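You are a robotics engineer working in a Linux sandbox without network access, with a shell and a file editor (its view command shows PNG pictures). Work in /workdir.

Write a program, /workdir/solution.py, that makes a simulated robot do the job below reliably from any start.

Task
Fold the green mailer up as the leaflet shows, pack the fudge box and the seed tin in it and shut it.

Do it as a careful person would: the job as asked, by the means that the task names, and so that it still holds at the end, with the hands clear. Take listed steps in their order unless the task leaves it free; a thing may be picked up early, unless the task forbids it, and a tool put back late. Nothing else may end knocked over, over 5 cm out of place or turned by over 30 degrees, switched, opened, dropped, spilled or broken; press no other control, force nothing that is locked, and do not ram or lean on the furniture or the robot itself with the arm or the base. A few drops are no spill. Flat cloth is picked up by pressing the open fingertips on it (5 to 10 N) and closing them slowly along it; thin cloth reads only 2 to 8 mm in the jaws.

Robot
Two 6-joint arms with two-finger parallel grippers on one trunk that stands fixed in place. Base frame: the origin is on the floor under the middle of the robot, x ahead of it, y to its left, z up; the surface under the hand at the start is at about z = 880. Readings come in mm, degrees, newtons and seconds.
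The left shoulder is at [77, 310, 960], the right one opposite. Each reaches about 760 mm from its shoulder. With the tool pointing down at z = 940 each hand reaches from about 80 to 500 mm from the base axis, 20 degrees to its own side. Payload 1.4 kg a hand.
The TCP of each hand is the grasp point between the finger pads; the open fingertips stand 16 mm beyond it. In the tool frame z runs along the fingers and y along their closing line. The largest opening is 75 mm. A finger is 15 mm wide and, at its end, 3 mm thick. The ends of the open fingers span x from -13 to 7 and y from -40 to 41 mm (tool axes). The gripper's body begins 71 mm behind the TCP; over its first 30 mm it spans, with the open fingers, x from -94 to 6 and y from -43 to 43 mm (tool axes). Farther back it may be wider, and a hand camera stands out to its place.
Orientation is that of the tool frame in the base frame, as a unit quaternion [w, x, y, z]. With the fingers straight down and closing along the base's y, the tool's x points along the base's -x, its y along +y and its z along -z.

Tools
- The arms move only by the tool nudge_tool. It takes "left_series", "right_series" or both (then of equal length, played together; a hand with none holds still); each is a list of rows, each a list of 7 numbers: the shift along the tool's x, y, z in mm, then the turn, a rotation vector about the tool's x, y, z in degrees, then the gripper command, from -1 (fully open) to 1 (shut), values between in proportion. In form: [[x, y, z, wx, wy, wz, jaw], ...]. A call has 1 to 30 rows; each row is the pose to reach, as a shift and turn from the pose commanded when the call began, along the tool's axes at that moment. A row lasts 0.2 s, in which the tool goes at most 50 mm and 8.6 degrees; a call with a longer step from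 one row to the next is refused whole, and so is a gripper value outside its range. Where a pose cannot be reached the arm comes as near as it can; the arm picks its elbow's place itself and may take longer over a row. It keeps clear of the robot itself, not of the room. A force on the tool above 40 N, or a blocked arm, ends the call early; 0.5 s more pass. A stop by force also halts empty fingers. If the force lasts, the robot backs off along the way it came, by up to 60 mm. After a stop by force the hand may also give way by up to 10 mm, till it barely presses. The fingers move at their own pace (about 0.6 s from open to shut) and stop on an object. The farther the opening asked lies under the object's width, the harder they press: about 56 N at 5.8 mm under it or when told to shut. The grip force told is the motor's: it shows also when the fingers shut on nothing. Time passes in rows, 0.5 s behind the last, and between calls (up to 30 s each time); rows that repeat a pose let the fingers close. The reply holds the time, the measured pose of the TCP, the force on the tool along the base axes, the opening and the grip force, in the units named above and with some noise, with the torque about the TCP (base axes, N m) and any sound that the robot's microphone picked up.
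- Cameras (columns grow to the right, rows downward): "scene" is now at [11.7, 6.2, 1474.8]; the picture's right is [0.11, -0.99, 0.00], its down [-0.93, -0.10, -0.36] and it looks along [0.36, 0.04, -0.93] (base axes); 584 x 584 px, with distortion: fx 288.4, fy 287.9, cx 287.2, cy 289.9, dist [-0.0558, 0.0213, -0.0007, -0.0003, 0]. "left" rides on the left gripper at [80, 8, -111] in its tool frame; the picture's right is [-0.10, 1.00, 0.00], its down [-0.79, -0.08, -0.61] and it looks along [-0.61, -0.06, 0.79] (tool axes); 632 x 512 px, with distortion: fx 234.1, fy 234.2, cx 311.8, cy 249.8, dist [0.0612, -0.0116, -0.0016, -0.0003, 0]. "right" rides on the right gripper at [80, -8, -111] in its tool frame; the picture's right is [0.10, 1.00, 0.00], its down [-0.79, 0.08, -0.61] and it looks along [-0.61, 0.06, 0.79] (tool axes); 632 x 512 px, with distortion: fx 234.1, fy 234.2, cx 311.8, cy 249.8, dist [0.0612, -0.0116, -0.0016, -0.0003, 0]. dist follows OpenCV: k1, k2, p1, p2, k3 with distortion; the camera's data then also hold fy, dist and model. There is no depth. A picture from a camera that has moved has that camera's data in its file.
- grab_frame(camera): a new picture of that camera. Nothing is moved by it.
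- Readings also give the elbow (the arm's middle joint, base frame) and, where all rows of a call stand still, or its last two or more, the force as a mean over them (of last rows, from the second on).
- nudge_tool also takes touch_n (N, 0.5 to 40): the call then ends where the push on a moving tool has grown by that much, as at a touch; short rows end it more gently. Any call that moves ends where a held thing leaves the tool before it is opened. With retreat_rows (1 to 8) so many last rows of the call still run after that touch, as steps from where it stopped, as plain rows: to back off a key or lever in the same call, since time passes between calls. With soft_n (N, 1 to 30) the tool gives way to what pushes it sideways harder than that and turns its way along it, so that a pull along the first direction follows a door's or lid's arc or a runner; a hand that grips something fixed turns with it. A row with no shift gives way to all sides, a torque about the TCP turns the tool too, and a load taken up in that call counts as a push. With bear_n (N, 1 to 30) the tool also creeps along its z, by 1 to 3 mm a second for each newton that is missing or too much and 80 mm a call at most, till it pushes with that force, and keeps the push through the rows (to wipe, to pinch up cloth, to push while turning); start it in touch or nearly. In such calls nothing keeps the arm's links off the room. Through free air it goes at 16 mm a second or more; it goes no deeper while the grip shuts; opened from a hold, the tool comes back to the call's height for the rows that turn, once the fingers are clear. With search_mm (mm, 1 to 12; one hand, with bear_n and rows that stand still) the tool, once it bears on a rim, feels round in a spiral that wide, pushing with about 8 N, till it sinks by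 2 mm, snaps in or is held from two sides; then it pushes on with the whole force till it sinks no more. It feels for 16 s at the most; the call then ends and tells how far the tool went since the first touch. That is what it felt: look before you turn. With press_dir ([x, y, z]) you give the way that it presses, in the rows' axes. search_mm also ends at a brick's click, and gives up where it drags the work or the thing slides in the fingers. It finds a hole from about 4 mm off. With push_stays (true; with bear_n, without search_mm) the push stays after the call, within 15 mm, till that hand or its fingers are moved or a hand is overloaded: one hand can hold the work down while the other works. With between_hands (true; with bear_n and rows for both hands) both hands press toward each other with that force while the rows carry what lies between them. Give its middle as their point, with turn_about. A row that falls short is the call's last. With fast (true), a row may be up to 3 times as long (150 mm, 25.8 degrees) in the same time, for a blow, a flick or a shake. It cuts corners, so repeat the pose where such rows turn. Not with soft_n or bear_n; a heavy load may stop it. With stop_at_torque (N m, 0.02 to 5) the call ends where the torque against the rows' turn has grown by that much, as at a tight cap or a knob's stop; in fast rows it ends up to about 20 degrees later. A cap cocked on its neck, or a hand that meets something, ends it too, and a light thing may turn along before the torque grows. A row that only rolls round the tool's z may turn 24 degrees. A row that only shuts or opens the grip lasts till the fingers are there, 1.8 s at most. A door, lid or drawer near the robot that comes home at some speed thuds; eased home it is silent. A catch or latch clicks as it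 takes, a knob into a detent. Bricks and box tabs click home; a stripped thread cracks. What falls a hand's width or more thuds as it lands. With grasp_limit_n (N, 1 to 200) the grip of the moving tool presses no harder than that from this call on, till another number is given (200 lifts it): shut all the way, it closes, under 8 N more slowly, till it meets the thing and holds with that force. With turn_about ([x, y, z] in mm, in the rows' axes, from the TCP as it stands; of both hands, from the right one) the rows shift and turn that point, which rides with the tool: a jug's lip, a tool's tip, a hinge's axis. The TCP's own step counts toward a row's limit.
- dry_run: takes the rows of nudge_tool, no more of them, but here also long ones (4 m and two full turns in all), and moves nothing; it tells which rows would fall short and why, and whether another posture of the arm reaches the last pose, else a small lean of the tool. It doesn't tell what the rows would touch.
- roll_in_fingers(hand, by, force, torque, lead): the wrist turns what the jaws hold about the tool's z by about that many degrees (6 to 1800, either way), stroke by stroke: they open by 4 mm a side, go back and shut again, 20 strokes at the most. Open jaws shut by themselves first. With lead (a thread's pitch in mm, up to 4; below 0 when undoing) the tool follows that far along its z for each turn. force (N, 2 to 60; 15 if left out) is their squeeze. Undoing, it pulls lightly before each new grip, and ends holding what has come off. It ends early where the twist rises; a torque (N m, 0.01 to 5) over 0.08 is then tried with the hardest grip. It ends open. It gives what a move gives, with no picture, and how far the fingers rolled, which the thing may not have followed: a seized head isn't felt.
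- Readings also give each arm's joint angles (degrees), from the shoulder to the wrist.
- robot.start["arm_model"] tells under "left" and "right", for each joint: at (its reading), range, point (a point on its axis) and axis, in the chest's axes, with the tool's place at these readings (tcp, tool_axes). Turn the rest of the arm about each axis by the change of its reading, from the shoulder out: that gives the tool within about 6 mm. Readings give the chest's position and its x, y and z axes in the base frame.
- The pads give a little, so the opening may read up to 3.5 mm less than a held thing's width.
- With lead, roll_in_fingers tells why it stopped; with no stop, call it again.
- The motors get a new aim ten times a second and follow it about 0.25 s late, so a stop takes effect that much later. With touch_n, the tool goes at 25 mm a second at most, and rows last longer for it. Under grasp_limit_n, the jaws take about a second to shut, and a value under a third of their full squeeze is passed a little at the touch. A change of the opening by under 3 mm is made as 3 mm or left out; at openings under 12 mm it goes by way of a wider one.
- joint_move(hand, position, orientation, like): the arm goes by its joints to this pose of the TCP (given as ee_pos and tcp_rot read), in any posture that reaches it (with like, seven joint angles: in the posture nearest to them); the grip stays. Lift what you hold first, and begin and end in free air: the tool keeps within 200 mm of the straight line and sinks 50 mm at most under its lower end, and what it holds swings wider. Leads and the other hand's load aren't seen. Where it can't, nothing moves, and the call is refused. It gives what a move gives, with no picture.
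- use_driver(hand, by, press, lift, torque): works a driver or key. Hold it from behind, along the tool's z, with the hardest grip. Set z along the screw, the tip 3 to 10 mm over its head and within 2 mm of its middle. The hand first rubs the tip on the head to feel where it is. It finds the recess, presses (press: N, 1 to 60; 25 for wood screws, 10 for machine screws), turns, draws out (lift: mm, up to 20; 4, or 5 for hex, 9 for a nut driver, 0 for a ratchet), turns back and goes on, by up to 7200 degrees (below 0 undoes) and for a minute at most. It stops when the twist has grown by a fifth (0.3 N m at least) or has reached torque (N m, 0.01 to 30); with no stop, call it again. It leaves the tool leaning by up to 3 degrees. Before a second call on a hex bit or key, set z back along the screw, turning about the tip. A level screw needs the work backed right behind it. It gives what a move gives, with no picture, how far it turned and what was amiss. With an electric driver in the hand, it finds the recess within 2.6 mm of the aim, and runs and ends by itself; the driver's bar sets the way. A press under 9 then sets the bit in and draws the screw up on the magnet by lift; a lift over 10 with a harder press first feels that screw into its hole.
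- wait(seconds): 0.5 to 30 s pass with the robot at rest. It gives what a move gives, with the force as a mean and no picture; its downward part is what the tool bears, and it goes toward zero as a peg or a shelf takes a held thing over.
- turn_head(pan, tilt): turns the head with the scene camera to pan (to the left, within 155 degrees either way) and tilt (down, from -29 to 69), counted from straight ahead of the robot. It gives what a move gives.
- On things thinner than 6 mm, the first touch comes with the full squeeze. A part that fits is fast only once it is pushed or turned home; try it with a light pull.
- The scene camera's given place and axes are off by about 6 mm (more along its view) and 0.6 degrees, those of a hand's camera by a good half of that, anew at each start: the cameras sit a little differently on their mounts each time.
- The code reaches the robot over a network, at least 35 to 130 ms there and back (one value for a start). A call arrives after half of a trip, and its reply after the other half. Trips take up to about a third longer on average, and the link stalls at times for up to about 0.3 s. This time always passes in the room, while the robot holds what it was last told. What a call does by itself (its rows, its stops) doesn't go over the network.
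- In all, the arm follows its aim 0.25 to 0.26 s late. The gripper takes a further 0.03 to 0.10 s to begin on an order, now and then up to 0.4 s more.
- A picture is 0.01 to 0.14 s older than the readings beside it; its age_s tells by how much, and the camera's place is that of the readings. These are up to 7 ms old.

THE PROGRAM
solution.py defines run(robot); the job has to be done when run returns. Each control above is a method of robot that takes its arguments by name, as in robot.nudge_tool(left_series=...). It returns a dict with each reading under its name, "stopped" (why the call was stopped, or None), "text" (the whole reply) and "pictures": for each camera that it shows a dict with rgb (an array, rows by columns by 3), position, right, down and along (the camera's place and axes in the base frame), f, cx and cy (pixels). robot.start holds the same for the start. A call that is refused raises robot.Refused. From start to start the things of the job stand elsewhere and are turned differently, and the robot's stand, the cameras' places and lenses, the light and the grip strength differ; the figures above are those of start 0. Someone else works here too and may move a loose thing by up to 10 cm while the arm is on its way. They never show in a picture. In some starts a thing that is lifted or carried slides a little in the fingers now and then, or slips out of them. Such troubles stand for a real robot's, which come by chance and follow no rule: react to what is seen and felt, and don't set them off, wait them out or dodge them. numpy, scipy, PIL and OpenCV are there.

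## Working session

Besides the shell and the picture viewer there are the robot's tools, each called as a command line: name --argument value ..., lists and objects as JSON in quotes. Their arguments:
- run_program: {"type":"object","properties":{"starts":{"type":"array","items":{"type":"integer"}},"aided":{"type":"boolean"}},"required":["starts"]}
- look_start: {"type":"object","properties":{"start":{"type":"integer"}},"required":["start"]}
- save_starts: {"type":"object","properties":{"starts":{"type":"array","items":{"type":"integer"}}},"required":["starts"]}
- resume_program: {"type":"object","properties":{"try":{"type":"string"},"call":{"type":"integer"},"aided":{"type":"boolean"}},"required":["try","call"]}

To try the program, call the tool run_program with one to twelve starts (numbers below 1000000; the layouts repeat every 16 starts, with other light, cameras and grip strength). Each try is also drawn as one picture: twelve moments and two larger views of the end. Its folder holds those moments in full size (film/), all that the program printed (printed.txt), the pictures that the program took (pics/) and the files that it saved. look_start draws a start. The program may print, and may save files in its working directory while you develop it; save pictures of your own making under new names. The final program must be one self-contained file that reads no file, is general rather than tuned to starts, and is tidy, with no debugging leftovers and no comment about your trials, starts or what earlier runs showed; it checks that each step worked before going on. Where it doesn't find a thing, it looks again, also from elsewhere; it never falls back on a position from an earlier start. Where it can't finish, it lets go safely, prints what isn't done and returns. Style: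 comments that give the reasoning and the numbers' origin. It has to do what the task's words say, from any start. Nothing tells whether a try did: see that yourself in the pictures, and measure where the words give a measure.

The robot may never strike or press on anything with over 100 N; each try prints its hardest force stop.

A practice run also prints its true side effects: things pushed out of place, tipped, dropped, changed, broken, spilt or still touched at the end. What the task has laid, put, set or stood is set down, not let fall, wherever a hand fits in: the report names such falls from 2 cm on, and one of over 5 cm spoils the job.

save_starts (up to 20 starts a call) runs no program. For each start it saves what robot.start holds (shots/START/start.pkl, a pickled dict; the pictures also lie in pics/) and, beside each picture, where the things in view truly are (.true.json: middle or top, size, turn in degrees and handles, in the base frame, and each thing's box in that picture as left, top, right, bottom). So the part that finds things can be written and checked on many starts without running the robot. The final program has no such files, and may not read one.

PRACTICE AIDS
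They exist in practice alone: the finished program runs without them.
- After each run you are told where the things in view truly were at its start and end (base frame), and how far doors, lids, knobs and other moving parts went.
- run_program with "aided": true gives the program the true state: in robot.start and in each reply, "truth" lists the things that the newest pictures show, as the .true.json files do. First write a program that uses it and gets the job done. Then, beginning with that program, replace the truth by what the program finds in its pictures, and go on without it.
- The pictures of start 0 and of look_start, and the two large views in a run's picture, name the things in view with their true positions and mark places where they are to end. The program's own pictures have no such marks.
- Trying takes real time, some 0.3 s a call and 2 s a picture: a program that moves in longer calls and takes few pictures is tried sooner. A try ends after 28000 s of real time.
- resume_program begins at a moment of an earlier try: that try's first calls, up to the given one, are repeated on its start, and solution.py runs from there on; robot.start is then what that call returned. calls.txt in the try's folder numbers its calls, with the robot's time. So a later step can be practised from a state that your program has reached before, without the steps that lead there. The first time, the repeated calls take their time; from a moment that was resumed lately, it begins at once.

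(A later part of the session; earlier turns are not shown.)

```bash
cd /workdir; for s in 45 40; do echo "### $s"; dev/L 076_start$s 9 9 220 | head -34; done; for s in 35 37 32 38 33 44; do echo "### $s";  dev/L 076_start$s 9 9 200 | grep -B1 -A0 'fold_flap' | head -9; done
```

```text
### 45
== 9 fold wings and flap in from call 262 t=372
   look 266 approach moved[ 0.3  0.8 -0.1] err[-2.  -0.1 -0.1] LFE=80/90 LBE=80/90 RFE=83/90 RBE=82/90
[267 378] pinch:1019<take_flap l[-60 72 222] d[0 1 0] F[-1 -1 0] w2.0
   look 271 approach moved[0.9 0.  0.1] err[-1. -0.  0.] LFE=82/90 LBE=80/90 LWT=86/80 RFE=82/90 RBE=82/90 RWT=86/81
[272 385] take_wing:1562<fold_lid_edges r[104 70 126] d[-4 -7 3] F[3 7 -2] w61.4 M[383 58 742]-92 RW=74
[273 386] take_wing:1563<fold_lid_edges r[69 62 126] d[-1 1 2] F[3 -4 1] w61.7 RW=130
[274 387] take_wing:1564<fold_lid_edges r[69 66 127] d[-1 2 2] F[2 -3 -1] w5.6 M[387 57 742]-92 RIW=98 RW=172
[275 389] release:875<fold_lid_edges l[-61 73 224] d[1 1 2] F[0 0 -2] w38.0 M[388 58 742]-93
   look 279 approach moved[-2.5  1.  -2. ] err[ 0.5 -1.   0. ] LFE=82/90 LBE=81/90 RFE=84/90 RBE=82/90 RWT=86/81 RW=166/172
[280 396] take_wing:1562<fold_lid_edges l[-103 62 126] d[3 -1 3] F[-5 4 -2] w62.0 M[384 57 741]-92 LW=87
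[281 397] take_wing:1563<fold_lid_edges l[-70 59 124] d[2 3 5] F[-3 2 -2] w62.0 M[387 58 742]-92 LW=130
[282 398] take_wing:1564<fold_lid_edges l[-70 65 125] d[2 2 3] F[-2 -4 -1] w6.3 M[389 59 742]-93 LW=172
[283 402] fold_lid_edges:1577 l[-70 65 125] d[2 2 3] F[-1 -4 0] w5.9 M[389 59 742]-92
[284 405] leave_wing:1569<fold_lid_edges l[-159 69 128] d[-1 1 0] F[1 -5 1] w62.4 M[390 59 742]-93 LW=100
   look 288 approach moved[-3.   1.2 -0.1] err[-1.4 -0.7 -0.1] LFE=80/90 LBE=80/90 LW=101/100 RBE=82/90 RW=166/172
[289 410] fold_flap:1543<fold_lid_edges l[-46 119 238] d[0 0 1] F[-2 7 1] w54.5
[290 411] fold_flap:1546<fold_lid_edges l[-47 94 239] d[1 1 4] F[-2 8 0] w54.1 r[70 73 128] d[1 -4 0] F[-1 -3 -2] w5.6 M[394 59 743]-90/1 LI=1 FL=11
[291 412] fold_flap:1546<fold_lid_edges l[-49 73 231] d[3 -6 0] F[-3 11 7] w53.8 r[70 69 126] d[1 0 2] F[1 -5 -4] w6.6 M[391 57 742]-87 BA=91 LI=4 FL=15
[292 413] fold_flap:1546<fold_lid_edges l[-51 68 207] d[5 -14 -4] F[-5 7 11] w53.5 r[70 63 126] d[1 6 2] F[5 -4 0] w7.3 M[385 55 741]-85 LI=6 FL=12
[293 414] fold_flap:1546<fold_lid_edges l[-51 66 206] d[5 -13 -18] F[-10 3 20] w48.8 r[70 63 126] d[1 6 2] F[4 -4 1] w7.3 M[385 55 741]-86
[294 415] fold_flap:1546<fold_lid_edges l[-49 64 207] d[3 -13 -29] F[-16 3 26] w38.9 r[71 62 126] d[0 7 3] F[5 -2 0] w7.3 M[384 53 742]-86 FL=10
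[295 417] fold_flap:1547<fold_lid_edges l[-49 64 207] d[3 -13 -29] F[-16 3 25] w38.9
[296 419] fold_flap:1548<fold_lid_edges l[-48 60 263] d[2 -10 4] F[-2 7 -2] w57.8 M[371 61 747]-85/3 LI=-3 FL=14
[297 423] fold_lid_edges:1584 r[66 15 106] d[2 5 -1] F[1 -1 4] w5.3 M[386 67 742]-95/1 LI=45 FL=3
[298 425] fold_lid_edges:1586 r[66 39 124] d[2 3 -1] F[-1 -2 -1] w5.3 M[388 67 743]-95/1 LI=21
[299 428] leave_wing:1569<fold_lid_edges r[160 44 123] d[0 -1 1] F[-1 3 -2] w62.4 M[390 68 741]-95 LI=19 RW=104
   look 304 step moved[-65.5  -6.1 -23.6] err[-0.5  0.6  0.3] LI=27/23 FL=2/3 LBE=84/90 RBE=83/90 RW=104/103
!! fold wings and flap in: the left hand cannot reach
[305 434]  l[-92 -90 169] d[-3 2 1] F[-1 0 0] w74.9 r[218 148 176] d[5 0 -2] F[0 -2 0] w74.6
[306 436] release:875 l[-128 -125 204] d[-3 -1 0] F[2 0 0] w74.9
[307 438] release:875 r[236 155 235] d[2 0 0] F[0 -3 -2] w74.6
   look 312 step moved[-1.6  0.2  0.2] err[-2.1  0.8  0.5] RFE=84/90 RBE=83/90 RWT=88/81
!! fold wings and flap in: the left hand cannot reach
[313 442]  l[-148 -118 171] d[-3 -2 -2] F[2 0 2] w74.9 r[165 115 178] d[1 1 -3] F[-1 3 0] w74.6
### 40
== 9 fold wings and flap in from call 282 t=397
   look 286 approach moved[-0.2 -0.3 -0.5] err[ 1.  -2.4 -0.3] LFE=80/90 LBE=81/90 RFE=84/90 RBE=82/90 RIW=104/98
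[287 403] pinch:1019<take_flap l[-60 66 222] d[0 1 0] F[1 0 0] w2.1 M[389 79 742]-88
   look 291 approach moved[-0.4 -1.1  0.3] err[ 0.7 -2.5 -0. ] LFE=83/90 LBE=80/90 LWT=86/81 RFE=84/90 RBE=82/90 RIW=105/98
[292 410] take_wing:1562<fold_lid_edges r[105 66 128] d[-5 -7 1] F[3 7 -1] w61.4 M[379 82 742]-90 LI=-1 RW=70 FL=-0
[293 411] take_wing:1563<fold_lid_edges r[70 58 127] d[-2 2 1] F[4 -5 2] w61.9 M[379 82 742]-89 RW=131
[294 412] take_wing:1564<fold_lid_edges r[69 62 128] d[-1 3 1] F[3 -6 2] w5.5 M[386 81 742]-89 RW=172
[295 414] release:875<fold_lid_edges l[-59 68 226] d[0 0 1] F[0 0 -2] w38.2 M[387 81 742]-89
   look 299 approach moved[-2.2 -1.4 -1.7] err[ 1.6 -3.   0.3] LI=7/-0 FL=-7/-0 LFE=82/90 LBE=81/90 RBE=83/90 RIW=104/98 RW=175/172
[300 421] take_wing:1562<fold_lid_edges l[-102 53 128] d[2 0 0] F[-5 4 -2] w62.1 M[385 81 741]-89 LW=90
[301 422] take_wing:1563<fold_lid_edges l[-70 52 127] d[2 2 1] F[-3 4 -3] w62.1 M[386 82 742]-89 LW=126
[302 424] take_wing:1564<fold_lid_edges l[-69 60 129] d[1 -1 -1] F[-4 2 2] w6.9 M[386 81 742]-88 LW=172 LI=1
[303 427] fold_lid_edges:1577 l[-69 60 129] d[1 0 -1] F[-2 1 2] w6.7 M[387 81 742]-88
[304 430] leave_wing:1569<fold_lid_edges l[-160 62 130] d[0 0 -1] F[0 0 1] w61.6 M[386 82 742]-89 LW=100
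   look 308 approach moved[-2.1 -3.2  0.2] err[ 0.4 -4.2 -0.5] FR=95/89 FL=-10/-0 LFE=79/90 LBE=79/90 LIW=104/99 LW=104/100 RBE=83/90 RIW=104/98
[309 436] fold_flap:1543<fold_lid_edges l[-46 98 268] d[0 -3 -24] F[-8 2 14] w54.3 FL=4
[310 437] fold_flap:1546<fold_lid_edges l[-45 68 259] d[-1 4 -13] F[-3 5 7] w54.5 r[73 74 127] d[-2 -2 1] F[5 -9 0] w5.5 M[390 80 742]-87 LI=3 FL=29
[311 438] fold_flap:1546<fold_lid_edges l[-47 44 228] d[1 2 1] F[-2 6 3] w54.5 r[72 74 128] d[-1 -2 0] F[2 -7 -1] w5.5 M[391 81 742]-87 FL=68
[312 439] fold_flap:1546<fold_lid_edges l[-49 39 198] d[3 -3 2] F[-1 2 4] w54.7 r[71 71 128] d[0 1 1] F[1 1 1] w5.5 M[390 83 742]-88 FL=99
[313 440] fold_flap:1546<fold_lid_edges l[-48 41 197] d[1 -5 -11] F[-3 -3 14] w50.1 r[71 71 128] d[0 1 1] F[1 0 0] w5.5 M[389 83 742]-89 LI=1 FL=103
[314 441] fold_flap:1546<fold_lid_edges l[-46 46 198] d[0 -11 -22] F[-7 -3 19] w40.7 r[71 70 128] d[-1 2 1] F[1 0 0] w5.5 M[389 82 742]-89 FL=108
[315 443] fold_flap:1547<fold_lid_edges l[-47 47 197] d[0 -11 -22] F[-5 -2 18] w40.7
[316 445] fold_flap:1548<fold_lid_edges l[-47 24 263] d[0 1 0] F[-1 1 -1] w57.7 M[389 83 742]-90 FL=60
[317 449] fold_lid_edges:1584 r[68 16 105] d[0 -1 -2] F[0 1 3] w5.3 M[388 87 743]-92/1 BA=91 LI=49
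[318 451] fold_lid_edges:1586 r[67 37 122] d[1 0 0] F[0 -1 0] w5.3 M[387 89 741]-92 LI=25
[319 454] leave_wing:1569<fold_lid_edges r[161 39 120] d[-1 0 3] F[-2 2 -3] w61.9 M[388 90 741]-92 LI=22 RW=104
   look 324 step moved[-7.3  4.8 -2. ] err[ 0.2 -1.4  0.5] LI=24/22 FL=64/60 LFE=82/90 LBE=82/90 LIW=104/99 RFE=83/90 RBE=81/90 RIW=104/97 RW=101/104
### 35
   look 319 approach moved[-1.9  0.2  0.6] err[ 1.  -1.4  0. ] LFE=79/90 LBE=80/90 LIW=105/99 LW=100/100 RFE=84/90 RBE=83/90
[320 469] fold_flap:1543<fold_lid_edges l[-47 116 240] d[0 -1 0] F[1 -4 -1] w55.1 FL=3
[321 470] fold_flap:1546<fold_lid_edges l[-47 91 242] d[1 1 2] F[0 6 1] w54.8 r[70 71 130] d[0 -3 -1] F[0 -4 -2] w5.5 M[391 65 743]-88/1 LI=2 FL=12
[322 471] fold_flap:1546<fold_lid_edges l[-47 70 232] d[1 -5 -2] F[-2 10 6] w54.4 r[69 67 128] d[0 0 0] F[2 -7 -1] w5.9 M[386 63 741]-87 BA=90 FL=36
[323 472] fold_flap:1546<fold_lid_edges l[-48 58 206] d[2 -7 -3] F[-1 3 8] w54.8 r[69 65 128] d[1 2 0] F[1 0 -1] w5.9 M[385 64 742]-87 FL=93
[324 473] fold_flap:1546<fold_lid_edges l[-47 57 195] d[1 -6 -6] F[-4 0 10] w49.6 r[69 65 128] d[1 3 0] F[0 -1 0] w5.5 M[384 64 742]-88 FL=115
[325 475] fold_flap:1546<fold_lid_edges l[-46 54 194] d[0 -5 -17] F[-7 -2 18] w39.6 r[70 65 128] d[0 2 0] F[2 0 1] w5.5
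[326 476] fold_flap:1547<fold_lid_edges l[-46 54 194] d[0 -5 -17] F[-7 -1 17] w39.6
[327 478] fold_flap:1548<fold_lid_edges l[-46 47 267] d[-1 0 0] F[-1 4 -1] w57.4 M[384 66 742]-90 LI=-1 FL=66
### 37
   look 303 approach moved[-2.  -1.4  0.7] err[ 0.4 -0.7  0.8] FL=-10/-1 LFE=78/90 LBE=79/90 LIW=105/99 LW=102/100 RBE=83/90 RIW=103/98
[304 451] fold_flap:1543<fold_lid_edges l[-46 108 246] d[-1 -4 -4] F[-1 7 2] w54.5 M[380 63 741]-91 FL=8
[305 452] fold_flap:1546<fold_lid_edges l[-47 83 245] d[0 -2 0] F[-2 9 2] w54.3 r[71 72 127] d[0 -3 2] F[2 -10 0] w5.8 M[382 62 742]-87 BA=90 LI=3 FL=15
[306 453] fold_flap:1546<fold_lid_edges l[-48 59 228] d[2 -5 2] F[-1 8 4] w54.3 r[70 70 126] d[1 0 2] F[1 -1 -2] w6.0 M[381 62 742]-87 FL=56
[307 454] fold_flap:1546<fold_lid_edges l[-50 45 197] d[4 -3 4] F[0 2 5] w54.7 r[70 68 127] d[1 2 2] F[0 -3 0] w5.8 M[379 63 742]-88 LI=1 FL=103
[308 456] fold_flap:1546<fold_lid_edges l[-49 45 185] d[3 -2 2] F[-1 0 8] w49.7 r[70 67 127] d[0 2 2] F[0 -3 0] w5.5 M[379 64 742]-89 FL=115
[309 456] fold_flap:1546<fold_lid_edges l[-48 44 185] d[2 -3 -9] F[-6 -1 16] w41.6 r[70 68 127] d[0 1 2] F[3 -2 0] w5.5 M[381 63 742]-89 LI=3
[310 458] fold_flap:1547<fold_lid_edges l[-48 44 185] d[2 -3 -9] F[-7 -2 14] w41.6
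[311 460] fold_flap:1548<fold_lid_edges l[-47 34 265] d[0 -1 0] F[-1 1 0] w57.5 M[379 64 742]-91 LI=-0 FL=65
### 32
   look 287 approach moved[-0.1 -0.3  0.4] err[ 0.6 -0.3  0.8] LFE=79/90 LBE=80/90 LIW=104/99 LW=100/100 RFE=82/90 RBE=82/90
[288 422] fold_flap:1543<fold_lid_edges l[-46 119 241] d[0 -1 -2] F[-1 6 1] w55.0 M[386 64 741]-92 FL=2
[289 423] fold_flap:1546<fold_lid_edges l[-46 94 244] d[0 0 0] F[-2 9 2] w54.6 r[69 73 129] d[0 -4 0] F[0 -4 -3] w5.9 M[391 65 743]-89/1 LI=1 FL=12
[290 424] fold_flap:1546<fold_lid_edges l[-48 72 234] d[2 -6 -3] F[-1 8 6] w54.2 r[69 69 127] d[0 0 2] F[2 -7 -2] w5.9 M[386 63 742]-87 BA=91 FL=33
[291 425] fold_flap:1546<fold_lid_edges l[-49 57 205] d[3 -4 -3] F[-2 6 6] w54.6 r[68 66 127] d[0 2 2] F[2 -2 0] w5.9 M[385 63 742]-88 FL=94
[292 426] fold_flap:1546<fold_lid_edges l[-48 54 191] d[2 -2 -3] F[-3 1 8] w49.5 r[69 66 127] d[0 3 1] F[1 -4 0] w5.5 M[383 64 742]-89 LI=-0 FL=115
[293 428] fold_flap:1546<fold_lid_edges l[-47 53 191] d[1 -2 -13] F[-7 -1 16] w39.4 r[69 66 127] d[0 2 1] F[2 -3 -1] w5.5 M[384 64 742]-90
[294 430] fold_flap:1547<fold_lid_edges l[-47 53 191] d[0 -2 -13] F[-7 -2 15] w39.4
[295 432] fold_flap:1548<fold_lid_edges l[-47 49 268] d[0 1 -1] F[0 1 -1] w57.3 M[384 65 742]-91 FL=66
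### 38
   look 291 approach moved[-1.5  2.4 -0.1] err[-0.9 -0.1  0.4] LFE=79/90 LBE=80/90 LIW=104/98 LW=101/100 RBE=82/90
[292 427] fold_flap:1543<fold_lid_edges l[-46 118 239] d[0 0 0] F[-1 4 0] w54.7 M[389 62 742]-92
[293 428] fold_flap:1546<fold_lid_edges l[-46 94 241] d[0 1 2] F[-3 9 2] w54.2 r[73 71 128] d[-2 -4 0] F[4 -9 1] w5.5 M[393 62 743]-89/1 BA=90 LI=1 FL=11
[294 429] fold_flap:1546<fold_lid_edges l[-47 73 232] d[1 -6 -1] F[-3 9 7] w54.0 r[72 67 127] d[-2 -1 2] F[3 -4 1] w5.8 M[389 60 741]-87 FL=31
[295 430] fold_flap:1546<fold_lid_edges l[-47 60 205] d[0 -7 -2] F[-3 5 8] w54.2 r[71 66 127] d[-1 1 1] F[2 -3 0] w5.8 FL=93
[296 431] fold_flap:1546<fold_lid_edges l[-46 58 194] d[0 -6 -5] F[-1 0 9] w50.2 r[71 65 127] d[-1 2 1] F[2 -1 1] w5.5 M[387 61 742]-88 FL=115
[297 433] fold_flap:1546<fold_lid_edges l[-45 56 194] d[-1 -5 -16] F[-8 -1 16] w40.1 r[71 65 127] d[-1 2 1] F[1 -1 0] w5.5 M[387 61 742]-89
[298 434] fold_flap:1547<fold_lid_edges l[-45 56 194] d[-1 -5 -16] F[-6 -1 17] w40.1
[299 436] fold_flap:1548<fold_lid_edges l[-46 51 267] d[-1 -1 0] F[-1 1 -2] w58.1 M[386 63 742]-90 LI=-2 FL=66
### 33
   look 301 approach moved[-1.9  2.3  0.2] err[-2.   0.2  0.6] FL=-5/-0 LFE=80/90 LBE=81/90 LWT=82/70 LW=102/100 RFE=85/90 RBE=83/90
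[302 431] fold_flap:1543<fold_lid_edges l[-45 118 242] d[-2 -2 -2] F[-1 6 0] w55.1 M[392 63 742]-92 FL=5
[303 432] fold_flap:1546<fold_lid_edges l[-46 94 244] d[0 -1 0] F[-3 11 1] w54.8 r[73 75 128] d[-2 -5 0] F[2 -2 0] w5.5 M[395 63 743]-88/1 LI=2 FL=14
[304 433] fold_flap:1546<fold_lid_edges l[-46 71 231] d[0 -6 0] F[-2 10 5] w54.5 r[73 72 127] d[-2 -2 1] F[2 -4 1] w5.8 M[392 61 741]-87 BA=89 FL=46
[305 434] fold_flap:1546<fold_lid_edges l[-47 57 200] d[1 -5 2] F[-2 4 4] w55.1 r[73 68 127] d[-1 1 1] F[0 -6 0] w5.5 M[390 62 742]-89 LIW=108 LI=-0 FL=103
[306 435] fold_flap:1546<fold_lid_edges l[-47 54 190] d[1 -3 -2] F[-1 0 9] w49.9 r[73 68 128] d[-2 1 1] F[1 -5 0] w5.5 M[389 62 742]-89 FL=115
[307 436] fold_flap:1546<fold_lid_edges l[-45 53 190] d[-1 -3 -12] F[-4 -2 14] w39.7 r[74 69 127] d[-2 1 1] F[3 -4 1] w5.2 M[389 62 744]-90/2
[308 438] fold_flap:1547<fold_lid_edges l[-45 53 190] d[-1 -3 -12] F[-4 -2 14] w39.7
[309 440] fold_flap:1548<fold_lid_edges l[-46 48 267] d[0 0 0] F[1 -1 -2] w57.7 M[389 63 742]-91 LI=-2 FL=65
### 44
   look 287 approach moved[-1.6  0.2  0.2] err[ 0.7 -0.3  0.2] FL=-10/-0 LFE=79/90 LBE=80/90 LIW=103/98 LW=103/100 RBE=83/90 RWT=86/81
[288 433] fold_flap:1543<fold_lid_edges l[-46 112 243] d[0 -4 -2] F[-2 8 3] w55.0 FL=6
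[289 434] fold_flap:1546<fold_lid_edges l[-47 86 244] d[0 -1 1] F[-2 9 2] w54.8 r[69 73 128] d[0 -3 1] F[2 -3 -2] w5.8 M[390 60 743]-88/1 LI=2 FL=15
[290 435] fold_flap:1546<fold_lid_edges l[-47 65 232] d[1 -7 -2] F[-4 10 5] w54.5 r[69 70 127] d[0 0 1] F[2 -6 -3] w6.0 M[388 58 742]-87 FL=43
[291 436] fold_flap:1546<fold_lid_edges l[-49 51 201] d[2 -5 1] F[-1 4 6] w55.0 r[68 67 127] d[1 3 1] F[2 -2 0] w5.8 M[385 60 742]-88 LI=-0 FL=105
[292 438] fold_flap:1546<fold_lid_edges l[-48 48 191] d[1 -3 -4] F[-4 -1 12] w50.0 r[68 66 127] d[1 3 1] F[1 -2 1] w5.5 M[385 61 742]-89 FL=115
[293 439] fold_flap:1546<fold_lid_edges l[-46 49 191] d[0 -4 -15] F[-6 -2 16] w40.0 r[68 69 127] d[1 1 1] F[2 -1 0] w5.5 M[386 60 744]-90/3 LI=3
[294 441] fold_flap:1547<fold_lid_edges l[-45 49 191] d[-1 -4 -15] F[-5 -2 16] w40.0
[295 443] fold_flap:1548<fold_lid_edges l[-47 38 266] d[0 0 -1] F[-1 5 -1] w58.0 M[386 61 742]-91 LI=-2 FL=66
```

```bash
cd /workdir; cat src/d_vision.py
```

```text
# ------------------------------------------------------------------------------------ vision

# (G - R) / (G + R + 20) is about 0.2 on the card, -0.14 on the wood and 0 on the grey robot,
# in light and in shade. An edge between card and wood is therefore never the robot's.
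GREEN, WOOD = 0.08, -0.045


def camera_pose(picture):
    axes = np.array([picture['right'], picture['down'], picture['along']], float).T
    return pose(Rotation.from_matrix(axes).as_matrix(), picture['position'])


class View:
    """A picture and the pose of the camera that took it."""

    def __init__(self, picture):
        self.rgb = picture['rgb'].astype(np.float32)
        self.pose = camera_pose(picture)
        self.focal = np.array([picture['f'], picture['fy']])
        self.centre = np.array([picture['cx'], picture['cy']])
        self.lens = picture['dist']
        red, green, _ = np.moveaxis(self.rgb, 2, 0)
        self.green = gaussian_filter((green - red) / (green + red + 20), 0.6)
        self.votes = (self.green > GREEN).astype(np.float32) - (self.green < WOOD)
        # Without the pixels next to an edge, a fit that is a hair off costs nothing.
        self.sure = np.trunc(cv2.blur(self.votes, (3, 3)) * 1.01)

    def project(self, points, camera=None):
        c = apply(inv(self.pose if camera is None else camera), points)
        depth = np.maximum(c[..., 2], 20)
        x, y = c[..., 0] / depth, c[..., 1] / depth
        k1, k2, p1, p2, k3 = self.lens
        r2 = np.minimum(x * x + y * y, 4)  # the polynomial folds back outside the picture
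        radial = 1 + r2 * (k1 + r2 * (k2 + r2 * k3))
        return self.centre + self.focal * np.stack(
            [x * radial + 2 * p1 * x * y + p2 * (r2 + 2 * x * x),
             y * radial + p1 * (r2 + 2 * y * y) + 2 * p2 * x * y], -1)

    def from_above(self, image, centre, cell, count):
        """An image of this view as it falls on the level plane through centre (rows along y)."""
        steps = np.arange(-count, count + 1) * cell
        x, y = np.meshgrid(steps, steps)
        pixels = self.project(centre + np.stack([x, y, 0 * x], -1)).astype(np.float32)
        return cv2.remap(image, pixels[..., 0], pixels[..., 1], cv2.INTER_LINEAR)

    def goods(self, spot):
        """Masks of the goods. Comparing with the wood round a spot on the table takes out light
        and colour cast. The cream carton is 1.7 times as bluish as the wood and as bright; the
        grey board is bluer and darker. The tin is yellower and, but for glare, less bluish."""
        around = self.from_above(self.rgb, spot, 8, 30)
        wood = np.median(around[self.from_above(self.green, spot, 8, 30) < WOOD], axis=0)
        red, _, blue = np.moveaxis((self.rgb + 1) / wood, 2, 0)
        bluish, yellow = blue / red, (self.rgb[..., 1] - self.rgb[..., 2]) / (wood[1] - wood[2])
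        # The blurred rim of the board has the carton's colour too, but it is thin.
        return {'fudge box': binary_opening((bluish > 1.4) & (red > 0.42 * bluish), np.ones((3, 3))),
                'seed tin': (yellow > 1.45 * bluish) & (self.green < 0.03)}

    def wood(self, spot):
        return (self.green < WOOD) & ~np.any(list(self.goods(spot).values()), axis=0)

    def mask(self, box):
        mask = np.zeros(self.green.shape, np.uint8)
        for frame, panel in zip(box.frames(), PANELS.values()):
            rim = self.project(apply(frame, panel.rim))
            cv2.fillPoly(mask, [np.round(rim * 8).astype(np.int32)], 1, shift=3)
        return mask

    def agreement(self, box):
        """Green pixels less wood pixels inside the box's outline, as square mm at its distance."""
        scale = np.linalg.norm(box.pose[:3, 3] - self.pose[:3, 3]) / self.focal[0]
        return float(self.sure[self.mask(box) > 0].sum()) * scale**2

    def outline(self, box, reach):
        """Match the box's outline with steps from green to wood within reach pixels of it.
        Returns, for each match, its panel, its point on it, the pixel and the normal there."""
        rows = []
        for k, (frame, panel) in enumerate(zip(box.frames(), PANELS.values())):
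            # Cut edges are brown, so the green ends at the rim of the face that the camera sees.
            facing = np.sign(apply(inv(frame), self.pose[:3, 3])[2] - CARD / 2)
            rim = panel.rim + facing * CARD / 2 * Z
            pixel = self.project(apply(frame, rim))
            along = self.project(apply(frame, rim + panel.along)) - pixel
            normal = facing * along[:, ::-1] * [-1, 1]
            normal /= np.linalg.norm(normal, axis=1, keepdims=True) + 1e-9
            ahead = apply(inv(self.pose) @ frame, rim)[:, 2] > 40
            rows.append(np.column_stack([np.full(len(rim), k), rim, pixel, normal])[ahead])
        rows = np.vstack(rows)

        def scan(image, rows, steps, **options):
            at = rows[:, None, 4:6] + rows[:, None, 6:] * steps[:, None]
            return map_coordinates(image, [at[..., 1], at[..., 0]], **options)

        covered = scan(self.mask(box), rows, np.array([-3, 2.5, 4.5]), order=0, cval=2)
        rows = rows[(covered == [1, 0, 0]).all(1)]
        steps = np.arange(-reach - 3, reach + 3.1, 0.5)
        g = scan(self.green, rows, steps, order=1)
        is_edge = (g[:, :-12] > GREEN) & (np.minimum(g[:, 12:], g[:, 9:-3]) < WOOD)
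        drop, steps = (g[:, 4:-8] - g[:, 8:-4]) * is_edge, steps[6:-6]
        best = (drop * (1 - 0.3 * np.abs(steps) / reach)).argmax(1)
        # The middle of the drop, to a fraction of a pixel.
        weight = np.maximum(drop - drop[np.arange(len(rows)), best, None] / 2, 0)
        weight *= np.abs(steps - steps[best, None]) < 2
        found = (drop.max(1) > 0.05) & (best > 0) & (best < len(steps) - 1)
        rows, weight = rows[found], weight[found]
        pixel = rows[:, 4:6] + rows[:, 6:] * (weight @ steps / weight.sum(1))[:, None]
        return rows[:, 0].astype(int), rows[:, 1:4], pixel, rows[:, 6:]


def search(view, votes, start, faces, half, angles, cell, unsure=()):
    """Slide a thing from the pose start by up to half mm and turn it by each angle, for the best
    match of its faces with the votes (1 on it, -1 beside it, either on its unsure faces).
    Returns score and pose."""
    def silhouette(faces):
        shape = np.zeros((2 * size + 1,) * 2, np.uint8)
        for face in faces:
            rays = apply(trial, face) - eye
            cast = eye + rays * (centre[2] - eye[2]) / rays[:, 2:] - centre
            cv2.fillPoly(shape, [np.round((cast[:, :2] / cell + size) * 8).astype(np.int32)], 1,
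                         shift=3)
        return shape.astype(np.float32)

    eye, centre = view.pose[:3, 3], start[:3, 3]
    size, extra = int(1.2 * np.abs(np.vstack(faces)).max() / cell) + 12, int(half / cell)
    seen = view.from_above(votes.astype(np.float32), centre, cell, size + extra)
    best = (-1, start)
    for angle in angles:
        trial = start @ level(0, 0, 0, angle)
        shape = silhouette(faces)
        whole = np.maximum(shape, silhouette(unsure))
        template = shape + whole - cv2.dilate(whole, np.ones((11, 11)))
        scores = cv2.matchTemplate(seen, template, cv2.TM_CCORR) / np.abs(template).sum()
        _, score, _, (i, j) = cv2.minMaxLoc(scores)
        if score > best[0]:
            best = (score, shift([(i - extra) * cell, (j - extra) * cell, 0]) @ trial)
    return best


def search_box(view, box, half, angles, cell=5):
    faces = [apply(folded(name, box.folds), panel.corners) for name, panel in PANELS.items()]
    score, found = search(view, view.votes, box.pose, faces, half, angles, cell)
    return score, Box(found, box.folds)


def fit_box(views, box, slide, bends, slack, reaches=(12, 8, 5, 3, 3)):
    """Fit the box's outline to the views. slide (mm, mm, degrees), bends (degrees, by crease) and
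    slack (mm, degrees) say how far box, creases and cameras may be from where they are thought
    to be. The views' poses are corrected in place. Returns the box, the number of matches and the
    covariance of the last camera's pose."""
    names = list(bends)
    spread = np.concatenate([slide, list(bends.values()), np.tile(np.repeat(slack, 3), len(views))])
    cameras = [view.pose for view in views]
    x = np.zeros(len(spread))

    def unpack(x):
        p = x * spread
        folds = {name: box.folds.get(name, 0) + d for name, d in zip(names, p[3:])}
        nudges = p[3 + len(names):].reshape(-1, 6)
        return box.slid(*p[:3]).bent(folds), [C @ from_six(d) for C, d in zip(cameras, nudges)]

    def misses(x):
        trial, poses = unpack(x)
        frames = np.array(trial.frames())
        out = []
        for view, camera, (panel, point, pixel, normal) in zip(views, poses, matches):
            points = np.einsum('nij,nj->ni', frames[panel, :3, :3], point) + frames[panel, :3, 3]
            out.append(((view.project(points, camera) - pixel) * normal).sum(1))
        return np.concatenate(out)

    fitted = box
    for reach in reaches:
        matches = [view.outline(fitted, reach) for view in views]
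        miss = misses(x)
        slopes = np.column_stack([(misses(x + 1e-3 * e) - miss) / 1e-3 for e in np.eye(len(x))])
        step = np.zeros(len(x))
        for _ in range(6):
            # Neighbouring matches err together, so each counts as good to 1.5 pixels only.
            weight = 1 / (1 + ((miss + slopes @ step) / (reach / 4))**2) / 1.5**2
            information = (slopes.T * weight) @ slopes + np.eye(len(x))
            step = -np.linalg.solve(information, (slopes.T * weight) @ miss + x)
        x += step
        fitted, poses = unpack(x)
        for view, camera in zip(views, poses):
            view.pose = camera
    covariance = np.linalg.inv(information) * np.outer(spread, spread)
    return fitted, int((np.abs(misses(x)) < 1.5).sum()), covariance[-6:, -6:]


def track(views, box, guesses):
    """The box as the views (the scene's first) show it now. guesses are sets of fold angles that
    it may have come to, the likeliest first. Each is fitted, and the best fit counts."""
    spans = {name: [folds.get(name, 0) for folds in guesses] for name in PANELS}
    spans = {name: (min(span), max(span)) for name, span in spans.items() if np.ptp(span) > 0}
    bends = {name: 8 if name in spans else 2.5 for name in PANELS}
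    cameras = [view.pose for view in views]

    def fit(trial):
        for view, camera in zip(views, cameras):
            view.pose = camera
        if trial.folds.get('base', 0) < 3:
            return fit_box(views, trial.bent({'base': 0}), (8, 8, 3), {**bends, 'base': 0}, (1, 0.15))[0]
        return fit_box(views, trial, (8, 8, 3), bends, (1, 0.15))[0]

    def score(trial, guess):
        # Where the pictures are silent, 3 square mm a degree decide for the guess.
        return (sum(view.agreement(trial) for view in views)
                - 3 * sum(abs(trial.folds.get(name, 0) - guess.get(name, 0)) for name in spans))

    fits = []
    for guess in guesses:
        trial = Box(box.pose, guess)
        # It normally moves by a few mm, but someone may have pushed it by up to 100 mm.
        here = search_box(views[0], trial, 5, [0])[0]
        elsewhere, found = search_box(views[0], trial, 120, np.arange(-24, 25, 4))
        trial = fit(found if elsewhere > here + 0.06 else trial)
        if spans:
            for name, (low, high) in spans.items():
                angles = [trial.folds[name], *np.arange(low - 6, high + 19, 4)]
                trial = max((trial.bent({name: angle}) for angle in angles),
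                            key=lambda trial: score(trial, guess))
            trial = fit(trial)
        fits.append((score(trial, guess) - 400 * len(fits), trial))
    return max(fits, key=lambda fit: fit[0])[1]


GOODS = {'fudge box': np.array([105, 50, 20]), 'seed tin': np.array([80, 52, 19])}
BOARD = 9  # height of the board that the goods lie on
SQUARE = np.array([(1, 1), (-1, 1), (-1, -1), (1, -1)])


def find_good(view, name, near, half):
    """The pose of a good's middle, at the height of the pose near and within half mm of it."""
    own = view.goods(near[:3, 3])[name].astype(np.uint8)
    # The print on the lids is some 4 mm wide; fill it in.
    blot = int(6 * view.focal[0] / np.linalg.norm(near[:3, 3] - view.pose[:3, 3])) // 2 * 2 + 3
    votes = 2.0 * cv2.morphologyEx(own, cv2.MORPH_CLOSE, np.ones((blot, blot))) - 1
    # The side faces may lie in deep shade, so only the top is counted on.
    *sides, top = [np.insert(SQUARE, axis, end, axis=1) * GOODS[name] / 2
                   for axis in range(3) for end in (-1, 1)]
    rough = search(view, votes, near, [top], half, np.arange(-90, 90, 10), 4, sides)[1]
    score, found = search(view, votes, rough, [top], 9, np.arange(-9, 10, 1.5), 1.5, sides)
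    return found if score > 0.5 else None


class Table:
    """Where the table top is bare or lies under the mailer, as the scene camera shows it."""

    CELL, COUNT = 4, 180

    def __init__(self, view, box):
        self.centre = box.pose[:3, 3]
        bare = view.from_above(view.wood(self.centre) | view.mask(box), self.centre, self.CELL,
                               self.COUNT)
        # Knots in the wood and blurred edges are narrower than any thing.
        bare = cv2.morphologyEx(bare, cv2.MORPH_CLOSE, np.ones((5, 5)))
        # The robot's shoulder plate hides what is nearer than x = 225. Nothing stands there.
        bare[:, :self.COUNT + int((225 - self.centre[0]) / self.CELL)] = 1
        self.map = cv2.distanceTransform(bare, cv2.DIST_L2, 5) * self.CELL

    def room(self, points):
        """The least distance from these points to another thing or to the table's edge."""
        cells = (points - self.centre)[:, 1::-1] / self.CELL + self.COUNT
        return map_coordinates(self.map, cells.T, order=1).min()


FINGERTIPS = np.array([[5.9, -39.4, 15], [5.9, 39.4, 15]])  # the open tips as the camera sees them


def find_fingertips(views, mount):
    """Pixels of the two tips: what stays grey in all views while the table behind it changes."""
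    colour = np.mean([np.abs(view.rgb[..., 1] - view.rgb[..., 0]) for view in views], 0)
    tips = []
    for guess in views[0].project(FINGERTIPS, mount):
        left, top = np.round(guess).astype(int) - 16
        patch = cv2.resize(colour[top:top + 33, left:left + 33], None, fx=4, fy=4)
        grey = patch < np.percentile(patch, [5, 70]).mean()
        labels = cv2.connectedComponents(grey.astype(np.uint8))[1]
        ys, xs = np.nonzero(labels == np.bincount(labels[grey]).argmax())
        tips.append([left + (xs[ys < ys.min() + 8].mean() + 0.5) / 4 - 0.5,
                     top + ys.min() / 4 - 0.5])
    return np.array(tips)


def calibrate(shots, box):
    """Find each arm's errors from its camera's views of the flat blank and of its own fingertips.
    shots maps an arm to its views. Returns the blank as both arms together place it."""
    sightings, tips = [], {}
    for arm, views in shots.items():
        tips[arm] = find_fingertips(views, arm.mount)
        for view in views:
            read = view.pose
            found = search_box(view, box, 70, np.arange(-8, 9, 2), cell=4)[1]
            view.pose = box.pose @ inv(found.pose) @ read
            _, count, covariance = fit_box([view], box, (0, 0, 0), {}, (15, 4), (14, 8, 4, 3, 3))
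            if count > 90:
                # No arm model is better than about 0.5 mm and 0.1 degrees.
                covariance += np.diag(np.repeat([0.5, 0.1], 3)**2)
                weight = np.linalg.cholesky(np.linalg.inv(covariance)).T
                sightings.append((arm, read, inv(view.pose) @ box.pose, weight))
        if sum(sighting[0] is arm for sighting in sightings) < 2:
            raise Trouble(f'the {arm.name} camera does not see the blank well enough')

    def misses(x):
        out = [x]
        for arm, errors in zip(shots, x[4:].reshape(-1, 15)):
            arm.errors = errors * arm.SPREAD
            seen = shots[arm][0].project(FINGERTIPS, arm.mount @ from_six(arm.errors[9:]))
            out.append((seen - tips[arm]).ravel() / 0.5)
        for arm, read, blank_in_camera, weight in sightings:
            out.append(weight @ to_six(blank_in_camera @ inv(blank(x)) @ arm.true_camera(read)))
        return np.concatenate(out)

    def blank(x):
        return box.pose @ level(*x[:4] * [30, 30, 30, 5])

    x = least_squares(misses, np.zeros(4 + 15 * len(shots)), loss='soft_l1', f_scale=2).x
    misses(x)  # leaves the best errors in the arms
    return Box(blank(x), {})
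```

```bash
cd /workdir; dev/L 076_start33 6 6 200 | tail -22; for s in 32 34 35 37 38 40 44 45; do echo "### $s"; dev/L 076_start$s 5 6 170 | grep -A1 'roll_over:14[12][0-9]' | grep -v '^--' | tail -5; done; grep -n "def roll_over" solution.py
```

```text
[196 293] pinch:1019<hold_right_side r[106 -18 26] d[-1 -2 -1] F[-1 1 1] w8.7 M[401 160 742]-90
[197 294] hold_right_side:1387<lock_left_side r[106 -19 25] d[-1 -1 0] F[2 -3 7] w8.7 M[401 160 741]-90
   look 201 approach moved[ 0.2 -0.4 -0.2] err[-0.8  0.4  0.2] RBE=83/90
[202 300] push_wing_back:1399<lock_left_side l[-135 108 117] d[0 4 0] F[1 -6 2] w0.0 M[406 160 741]-92 BA=85 LW=-25 LI=-8
[203 302] push_wing_back:1400<lock_left_side l[-192 60 170] d[1 0 0] F[4 -4 0] w0.0 LW=-6 LI=-2
   look 207 lock_left_side moved[-0.3  4.1 -1.1] err[-1.1  0.4  0.1] LI=0/-2 LW=-10/-6 RBE=84/90
   look 211 approach moved[ 0.2 -1.   0.1] err[-0.9 -0.6  0.1]
[212 309] raise_side:1317<lock_left_side l[-267 -20 7] d[2 0 -1] F[2 -2 1] w0.0 r[108 -18 27] d[0 -3 -1] F[-4 2 2] w8.7 M[404 160 755]-91/7
[213 310] raise_side:1319<lock_left_side l[-224 -20 5] d[2 0 1] F[3 -3 3] w0.0
[214 312] raise_side:1326<lock_left_side l[-96 -21 113] d[-1 1 0] F[-4 3 0] w0.0 r[107 -19 25] d[-1 -1 1] F[3 -3 9] w8.7 M[404 159 742]-90 LFE=90 LOW=90 LWT=9 LIW=8 LBE=90
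[215 314] raise_side:1328<lock_left_side l[-92 -22 82] d[-4 2 -4] F[-1 0 3] w62.6 r[107 -18 26] d[-1 -2 0] F[3 -3 6] w8.7 M[404 159 741]-90 LWT=33 LIW=14
   look 218 lock_left_side moved[ 1.  -0.2  0.4] err[-0.9  0.2 -0.5] LBE=84/90 LOW=93/90 LWT=29/33 LIW=17/14 RBE=84/90
[219 318] roll_over:1340<lock_left_side l[-83 -21 45] d[0 1 1] F[-2 3 0] w62.6 LWT=92 LIW=11
[220 320] roll_over:1342<lock_left_side l[-90 -19 17] d[-1 -1 -2] F[-1 -2 2] w37.1 M[404 158 741]-90 LWT=99 LIW=51
[221 321] roll_over:1345<lock_left_side l[-94 -19 13] d[-5 -1 -3] F[0 -1 9] w28.7 LIW=61
[222 322] roll_over:1346<lock_left_side l[-102 -19 13] d[0 -1 -3] F[0 1 11] w8.7 M[404 157 741]-90 LWT=71 LIW=109
[223 324] roll_over:1350<lock_left_side l[-104 -20 11] d[-1 0 -2] F[1 -2 26] w8.7
[224 326] roll_over:1352<lock_left_side l[-105 -21 24] d[0 1 1] F[0 1 -2] w29.6
[225 327] release:875<lock_left_side l[-105 -39 86] d[0 0 1] F[0 3 -2] w37.7
[227 332] lock_left_side:1421 r[102 -17 26] d[3 -3 -1] F[-3 2 4] w8.7 M[385 59 742]-90
[228 334] release:875<lock_left_side r[106 -37 85] d[-1 -2 2] F[0 1 -3] w37.7 M[385 59 741]-90
   look 233 step moved[-5.3  0.4 -0.3] err[-1.3  0.4 -0.3] FR=88/87 BA=85/87 LFE=83/90 LBE=81/90 LWT=86/69 LIW=101/109 RFE=83/90 RBE=82/90
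### 32
### 34
### 35
### 37
### 38
### 40
### 44
### 45
1331:    def roll_over(self, arm):
```

```bash
cd /workdir; for s in 32 34 35 37 38 40 44 45; do echo "### $s"; dev/L 076_start$s 5 6 170 | grep -E 'roll_over:13(42|45|46|50|52)|heard' | sed 's/<lock_[a-z_]*//; s/roll_over://' | tail -6; done; echo; echo RIGHT; for s in 32 33 34 ; do echo "### $s"; dev/L 076_start$s 5 5 170 | grep -E 'roll_over:13(42|45|46|50|52)|heard' | sed 's/<lock_[a-z_]*//; s/roll_over://' | tail -6; done
```

```text
### 32
[206 306] 1342 l[-89 -19 16] d[-2 -1 -1] F[0 0 4] w39.4 M[387 138 741]-89 LWT=99 LIW=50
[207 307] 1345 l[-94 -18 11] d[-5 -2 -1] F[1 1 5] w30.0 LIW=61
[208 308] 1346 l[-102 -18 11] d[0 -2 -1] F[0 0 8] w8.6 M[387 137 741]-89 LFE=90 LWT=72 LIW=108
[209 310] 1350 l[-104 -19 9] d[-1 -1 0] F[1 -2 11] w9.4 LWT=81 LIW=100
   >> heard: click, click
[210 311] 1352 l[-104 -20 23] d[-1 0 2] F[0 1 -1] w30.0
### 34
[209 319] 1342 l[-89 -18 17] d[-2 -2 -2] F[1 -1 3] w39.2 M[389 134 741]-89 LIW=49 LWT=99
[210 321] 1345 l[-94 -18 13] d[-5 -2 -3] F[1 -3 6] w29.4 LIW=61 LFE=92
[211 322] 1346 l[-102 -18 12] d[0 -2 -2] F[1 2 8] w8.4 M[389 133 741]-89 LIW=109 LWT=72 BA=87 LFE=90
[212 324] 1350 l[-103 -19 8] d[-2 -1 1] F[1 0 8] w9.5 LIW=100 LWT=81
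   >> heard: click, click
[213 326] 1352 l[-105 -20 23] d[0 0 2] F[0 1 -2] w30.5
### 35
[238 355] 1342 l[-89 -19 17] d[-2 -1 -2] F[-1 -3 4] w39.2 LWT=99 LIW=49
[239 357] 1345 l[-94 -19 13] d[-5 -1 -3] F[-1 -3 6] w29.6 M[389 137 741]-89 LIW=61
[240 358] 1346 l[-102 -18 13] d[0 -2 -3] F[-1 -4 8] w8.5 M[389 136 741]-89 LFE=90 LWT=70 LIW=110
[241 360] 1350 l[-103 -19 10] d[-2 -1 -1] F[-1 -2 15] w9.2 LWT=80 LIW=100
   >> heard: click, click
[242 361] 1352 l[-105 -20 23] d[0 0 2] F[1 0 -2] w30.3 FR=88
### 37
[222 335] 1342 l[-89 -17 17] d[-2 -3 -2] F[-1 -3 3] w39.3 LWT=99 LIW=48
[223 336] 1345 l[-94 -17 12] d[-5 -3 -2] F[0 1 3] w29.7 M[380 136 741]-89 LIW=61
[224 337] 1346 l[-102 -17 12] d[0 -3 -2] F[1 2 8] w8.5 M[380 135 741]-89 LFE=90 LWT=69 LIW=111
[225 340] 1350 l[-103 -18 7] d[-2 -2 2] F[1 1 7] w9.4 LWT=81 LIW=100
   >> heard: click, click
[226 341] 1352 l[-105 -21 25] d[0 1 0] F[0 1 -2] w30.4
### 38
[207 308] 1342 l[-88 -18 18] d[-3 -2 -3] F[0 2 4] w37.4 LIW=50 LWT=99
[208 309] 1345 l[-93 -18 14] d[-6 -2 -4] F[-1 -3 14] w28.6 M[392 137 741]-89 LIW=61
[209 310] 1346 l[-101 -18 13] d[-1 -2 -3] F[0 0 12] w8.4 LFE=90 LIW=105 LWT=75
[210 313] 1350 l[-103 -18 8] d[-2 -2 1] F[2 -1 8] w9.4 LIW=100 LWT=81 BA=88
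   >> heard: click, click
[211 314] 1352 l[-105 -20 24] d[0 0 1] F[0 0 -2] w30.5
### 40
[227 324] 1342 l[-90 -17 17] d[-1 -3 -2] F[0 0 4] w39.1 LIW=49 LWT=99
[228 325] 1345 l[-95 -17 12] d[-4 -3 -2] F[0 0 7] w29.7 LIW=61
[229 326] 1346 l[-103 -17 12] d[1 -3 -2] F[0 1 10] w8.5 M[397 178 741]-91 LFE=90 LIW=109 LWT=71
[230 328] 1350 l[-105 -18 8] d[0 -2 1] F[1 0 12] w9.2 LIW=100 LWT=81
   >> heard: click, click
[231 330] 1352 l[-106 -20 23] d[1 0 2] F[0 0 -2] w30.1
### 44
[206 316] 1342 l[-90 -19 16] d[-1 -1 -1] F[0 -4 3] w40.2 LIW=51 LWT=99
[207 317] 1345 l[-95 -19 11] d[-4 -1 -1] F[-1 -2 3] w29.2 LIW=63
[208 318] 1346 l[-103 -18 12] d[1 -2 -2] F[0 5 5] w8.5 M[393 135 741]-91 LIW=108 LWT=73 LFE=90
[209 320] 1350 l[-105 -19 8] d[0 -1 1] F[0 -1 11] w9.2 LIW=99 LWT=81 BA=88
   >> heard: click, click
[210 322] 1352 l[-105 -20 24] d[0 0 1] F[1 0 -2] w30.2
### 45
[207 301] 1342 l[-91 -18 16] d[-1 -2 -1] F[1 -1 2] w38.9 M[391 161 741]-92 LWT=99 LIW=50
[208 302] 1345 l[-95 -19 12] d[-4 -1 -2] F[0 -4 9] w30.0 M[391 161 741]-91 LIW=61
[209 303] 1346 l[-103 -18 12] d[1 -2 -2] F[0 -3 8] w8.6 M[391 160 741]-91 FR=87 LWT=70 LIW=110
[210 305] 1350 l[-104 -19 8] d[-1 -1 1] F[1 1 9] w9.2 LWT=80 LIW=100
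   >> heard: click, click
[211 306] 1352 l[-104 -20 24] d[-1 0 1] F[0 0 -2] w30.4

RIGHT
### 32
[166 251] 1342 r[88 -18 19] d[3 -2 -4] F[4 -4 2] w37.4 M[386 139 741]-89 RWT=99 RIW=50
[167 252] 1345 r[91 -18 14] d[8 -2 -4] F[0 -1 2] w30.4 M[386 140 741]-89 RIW=60
[168 254] 1346 r[100 -17 14] d[2 -3 -4] F[-3 3 8] w8.6 M[386 142 742]-89 RWT=71 RIW=109
[169 256] 1350 r[101 -18 6] d[4 -2 3] F[-1 0 7] w9.4 M[386 142 741]-89 RWT=80 RIW=100
   >> heard: click, click
[170 258] 1352 r[104 -21 24] d[1 1 1] F[0 1 -2] w30.4 M[386 142 742]-89
### 33
[180 266] 1342 r[89 -16 17] d[3 -4 -2] F[4 -4 3] w39.1 M[400 157 741]-89 FR=86 RWT=99 RIW=50
[181 268] 1345 r[93 -16 13] d[6 -4 -3] F[3 -2 4] w29.6 M[400 158 741]-90 RIW=61
[182 269] 1346 r[101 -16 13] d[1 -4 -3] F[-2 3 5] w8.4 M[400 159 741]-90 RWT=69 RIW=111
[183 271] 1350 r[103 -16 4] d[2 -4 5] F[-2 1 6] w9.3 RWT=81 RIW=100
   >> heard: click, click
[184 273] 1352 r[108 -18 22] d[-3 -2 3] F[0 2 -2] w30.4 M[400 159 742]-90
### 34
[169 264] 1342 r[87 -17 18] d[4 -3 -3] F[4 -3 3] w37.0 M[387 137 741]-88 RWT=99 RFE=90 RIW=51
[170 265] 1345 r[91 -18 14] d[8 -2 -4] F[0 0 3] w31.3 M[387 138 741]-89 RIW=60
[171 267] 1346 r[99 -17 13] d[3 -3 -3] F[-2 1 6] w8.4 M[387 139 742]-89 RWT=70 RIW=110
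[172 269] 1350 r[102 -18 6] d[3 -2 3] F[-2 0 9] w9.5 RWT=81 RIW=100
   >> heard: click, click
[173 271] 1352 r[105 -20 22] d[0 0 3] F[0 0 -3] w30.5 M[387 138 742]-89
```

```bash
cd /workdir; grep -l 'held thing left' runs/0[5-7]*/log.txt; for f in $(grep -l 'held thing left' runs/0[6-7]*/log.txt | head -6); do echo "## $f"; grep -B2 -A5 'held thing left' $f | grep -v '^   look' | cut -c1-190 | head -12; done
```

```text
runs/061_start0/log.txt
runs/062_start2/log.txt
runs/066_start29/log.txt
runs/076_start36/log.txt
runs/076_start44/log.txt
## runs/061_start0/log.txt
[225 322] pack:1386<counted r[314 180 77] d[0 0 2] F[1 8 -1] w52.2
[226 324] travel:825<pack r[312 180 80] d[0 0 0] F[0 1 0] w19.9
   >> stopped in row 1 (right hand): the held thing left the tool; the commanded pose is now the measured one
[227 331] travel:825<pack r[54 -7 115] d[0 1 1] F[1 0 1] w0.0
[228 332] travel:825<pack r[38 1 107] d[0 1 1] F[3 0 1] w0.0
!! pack the seed tin: the seed tin is not in the hand
[229 333] travel:829<pack r[38 2 107] d[0 0 0] F[1 -1 -1] w0.0
[230 335] release:839 l[-208 -37 231] d[0 -1 -2] F[1 -1 -2] w75.0
## runs/062_start2/log.txt
   >> stopped in row 2 (left hand): the force on the tool passed its limit at 42 N (the readings are from after the stop); the commanded pose is now the measured one
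[281 354] release:841 l[-93 -30 86] d[0 0 0] F[-1 1 -1] w38.9 M[393 175 742]-88 LBE=85 LIW=42 LWT=26 LOW=84 LFE=92
   >> stopped in row 6 (left hand): the held thing left the tool; the commanded pose is now the measured one
[282 356] release:841 l[-101 -33 111] d[1 0 1] F[1 0 -3] w38.9 LIW=39 LWT=24 LOW=71
[283 357] release:841 r[102 -33 90] d[-1 -1 -2] F[2 -2 -2] w38.0 M[393 175 741]-88 RFE=85
[284 360] travel:827<watch l[-158 -50 203] d[1 1 1] F[3 -2 0] w75.1 M[393 175 742]-88 LIW=34 LWT=21 LOW=54
[285 360] travel:831<watch l[-158 -50 203] d[1 1 0] F[2 -1 0] w75.1
[286 363] travel:827<watch r[201 20 178] d[0 -2 -3] F[-1 5 0] w75.1
## runs/066_start29/log.txt
[313 449] shut:1605<counted l[2 -32 127] d[-2 -13 -11] F[-5 -8 20] w74.9 M[397 73 765]-94/21 LI=71 FL=60
[314 450] shut:1607<counted l[0 -27 122] d[0 0 0] F[0 1 2] w61.8 r[23 79 39] d[0 0 0] F[-2 5 -1] w0.0 M[398 73 741]-96 LI=48 FL=95
   >> stopped in row 3 (left hand): the held thing left the tool; the commanded pose is now the measured one
[315 452] shut:1607<counted l[0 -31 120] d[0 -6 -2] F[-2 -5 0] w60.8 r[25 72 40] d[0 -1 2] F[-3 7 -2] w0.0 M[395 73 741]-96 LI=51 FL=94
[316 453] shut:1607<counted l[-1 -31 105] d[1 -2 0] F[2 -1 1] w49.3 r[25 70 41] d[0 1 1] F[-2 8 -2] w0.0 M[393 73 741]-97 LI=60 FL=113
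[317 454] shut:1607<counted l[-1 -36 89] d[1 -2 0] F[1 0 1] w49.3 r[25 70 41] d[0 1 1] F[0 8 -2] w0.0 LI=69
[318 456] shut:1607<counted l[-1 -38 77] d[1 -3 0] F[0 -2 3] w49.3 r[25 71 41] d[0 0 1] F[0 3 0] w0.0 M[394 73 741]-97 LI=74
[319 460] shut:1609<counted l[1 -44 69] d[-1 -8 -1] F[-1 0 16] w54.1 M[392 73 741]-97 LI=91 FL=89
## runs/076_start36/log.txt
[57 87] raise_front:1220<counted r[46 -24 32] d[-6 13 2] F[4 -13 22] w25.8
[58 88] raise_front:1221<counted r[42 -51 53] d[0 0 0] F[0 0 -1] w22.0 M[495 167 742]-58 FR=82
   >> stopped in row 4 (right hand): the held thing left the tool; the commanded pose is now the measured one
[59 90] raise_front:1221<counted r[41 -73 98] d[-1 -2 1] F[0 -1 -2] w22.0 M[495 167 741]-58 FR=72
[60 92] raise_front:1223<counted l[7 71 84] d[-15 -7 -27] F[0 0 -2] w46.0 M[496 168 750]-58/7 BA=7
[61 94] travel:861<watch l[-164 26 207] d[0 -6 -3] F[-1 3 0] w74.9
[62 96] travel:861<watch r[193 -63 174] d[-2 -3 0] F[0 -1 -2] w74.9
[63 96] travel:865<watch r[191 -66 172] d[-1 0 2] F[1 2 -1] w74.9
## runs/076_start44/log.txt
[311 471] shut:1630<counted l[4 -22 130] d[-4 -23 -15] F[-7 -6 23] w73.2 M[395 67 765]-94/21 BA=90 LI=63 FL=69
[312 473] shut:1632<counted l[5 -6 130] d[0 0 0] F[-1 0 2] w61.0 r[25 71 41] d[0 0 0] F[-1 1 0] w0.0 M[389 66 741]-94 LI=29 FL=115
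   >> stopped in row 3 (left hand): the held thing left the tool; the commanded pose is now the measured one
[313 474] shut:1632<counted l[6 -9 128] d[-6 -28 -10] F[0 1 8] w61.2 r[25 70 42] d[0 1 0] F[-1 4 -1] w0.0
[314 476] shut:1632<counted l[4 -19 115] d[-4 -14 -10] F[1 1 4] w59.8 r[25 69 42] d[0 2 0] F[3 -2 1] w0.0 M[388 66 741]-94 LI=40
[315 477] shut:1632<counted l[4 -25 101] d[-4 -13 -12] F[-3 -5 9] w59.8 r[25 69 42] d[0 2 0] F[2 -2 0] w0.0 M[389 65 742]-93 LI=50
[316 478] shut:1632<counted l[5 -29 91] d[-5 -12 -14] F[-1 -2 8] w59.8 r[25 70 42] d[0 1 0] F[1 -2 0] w0.0 M[389 64 741]-93 LI=57
!! shut the lid: stopped in row 11 (left hand): the force on the tool passed its limit at 47 N (the readings are from after the stop); the commanded pose is now the measured one
```

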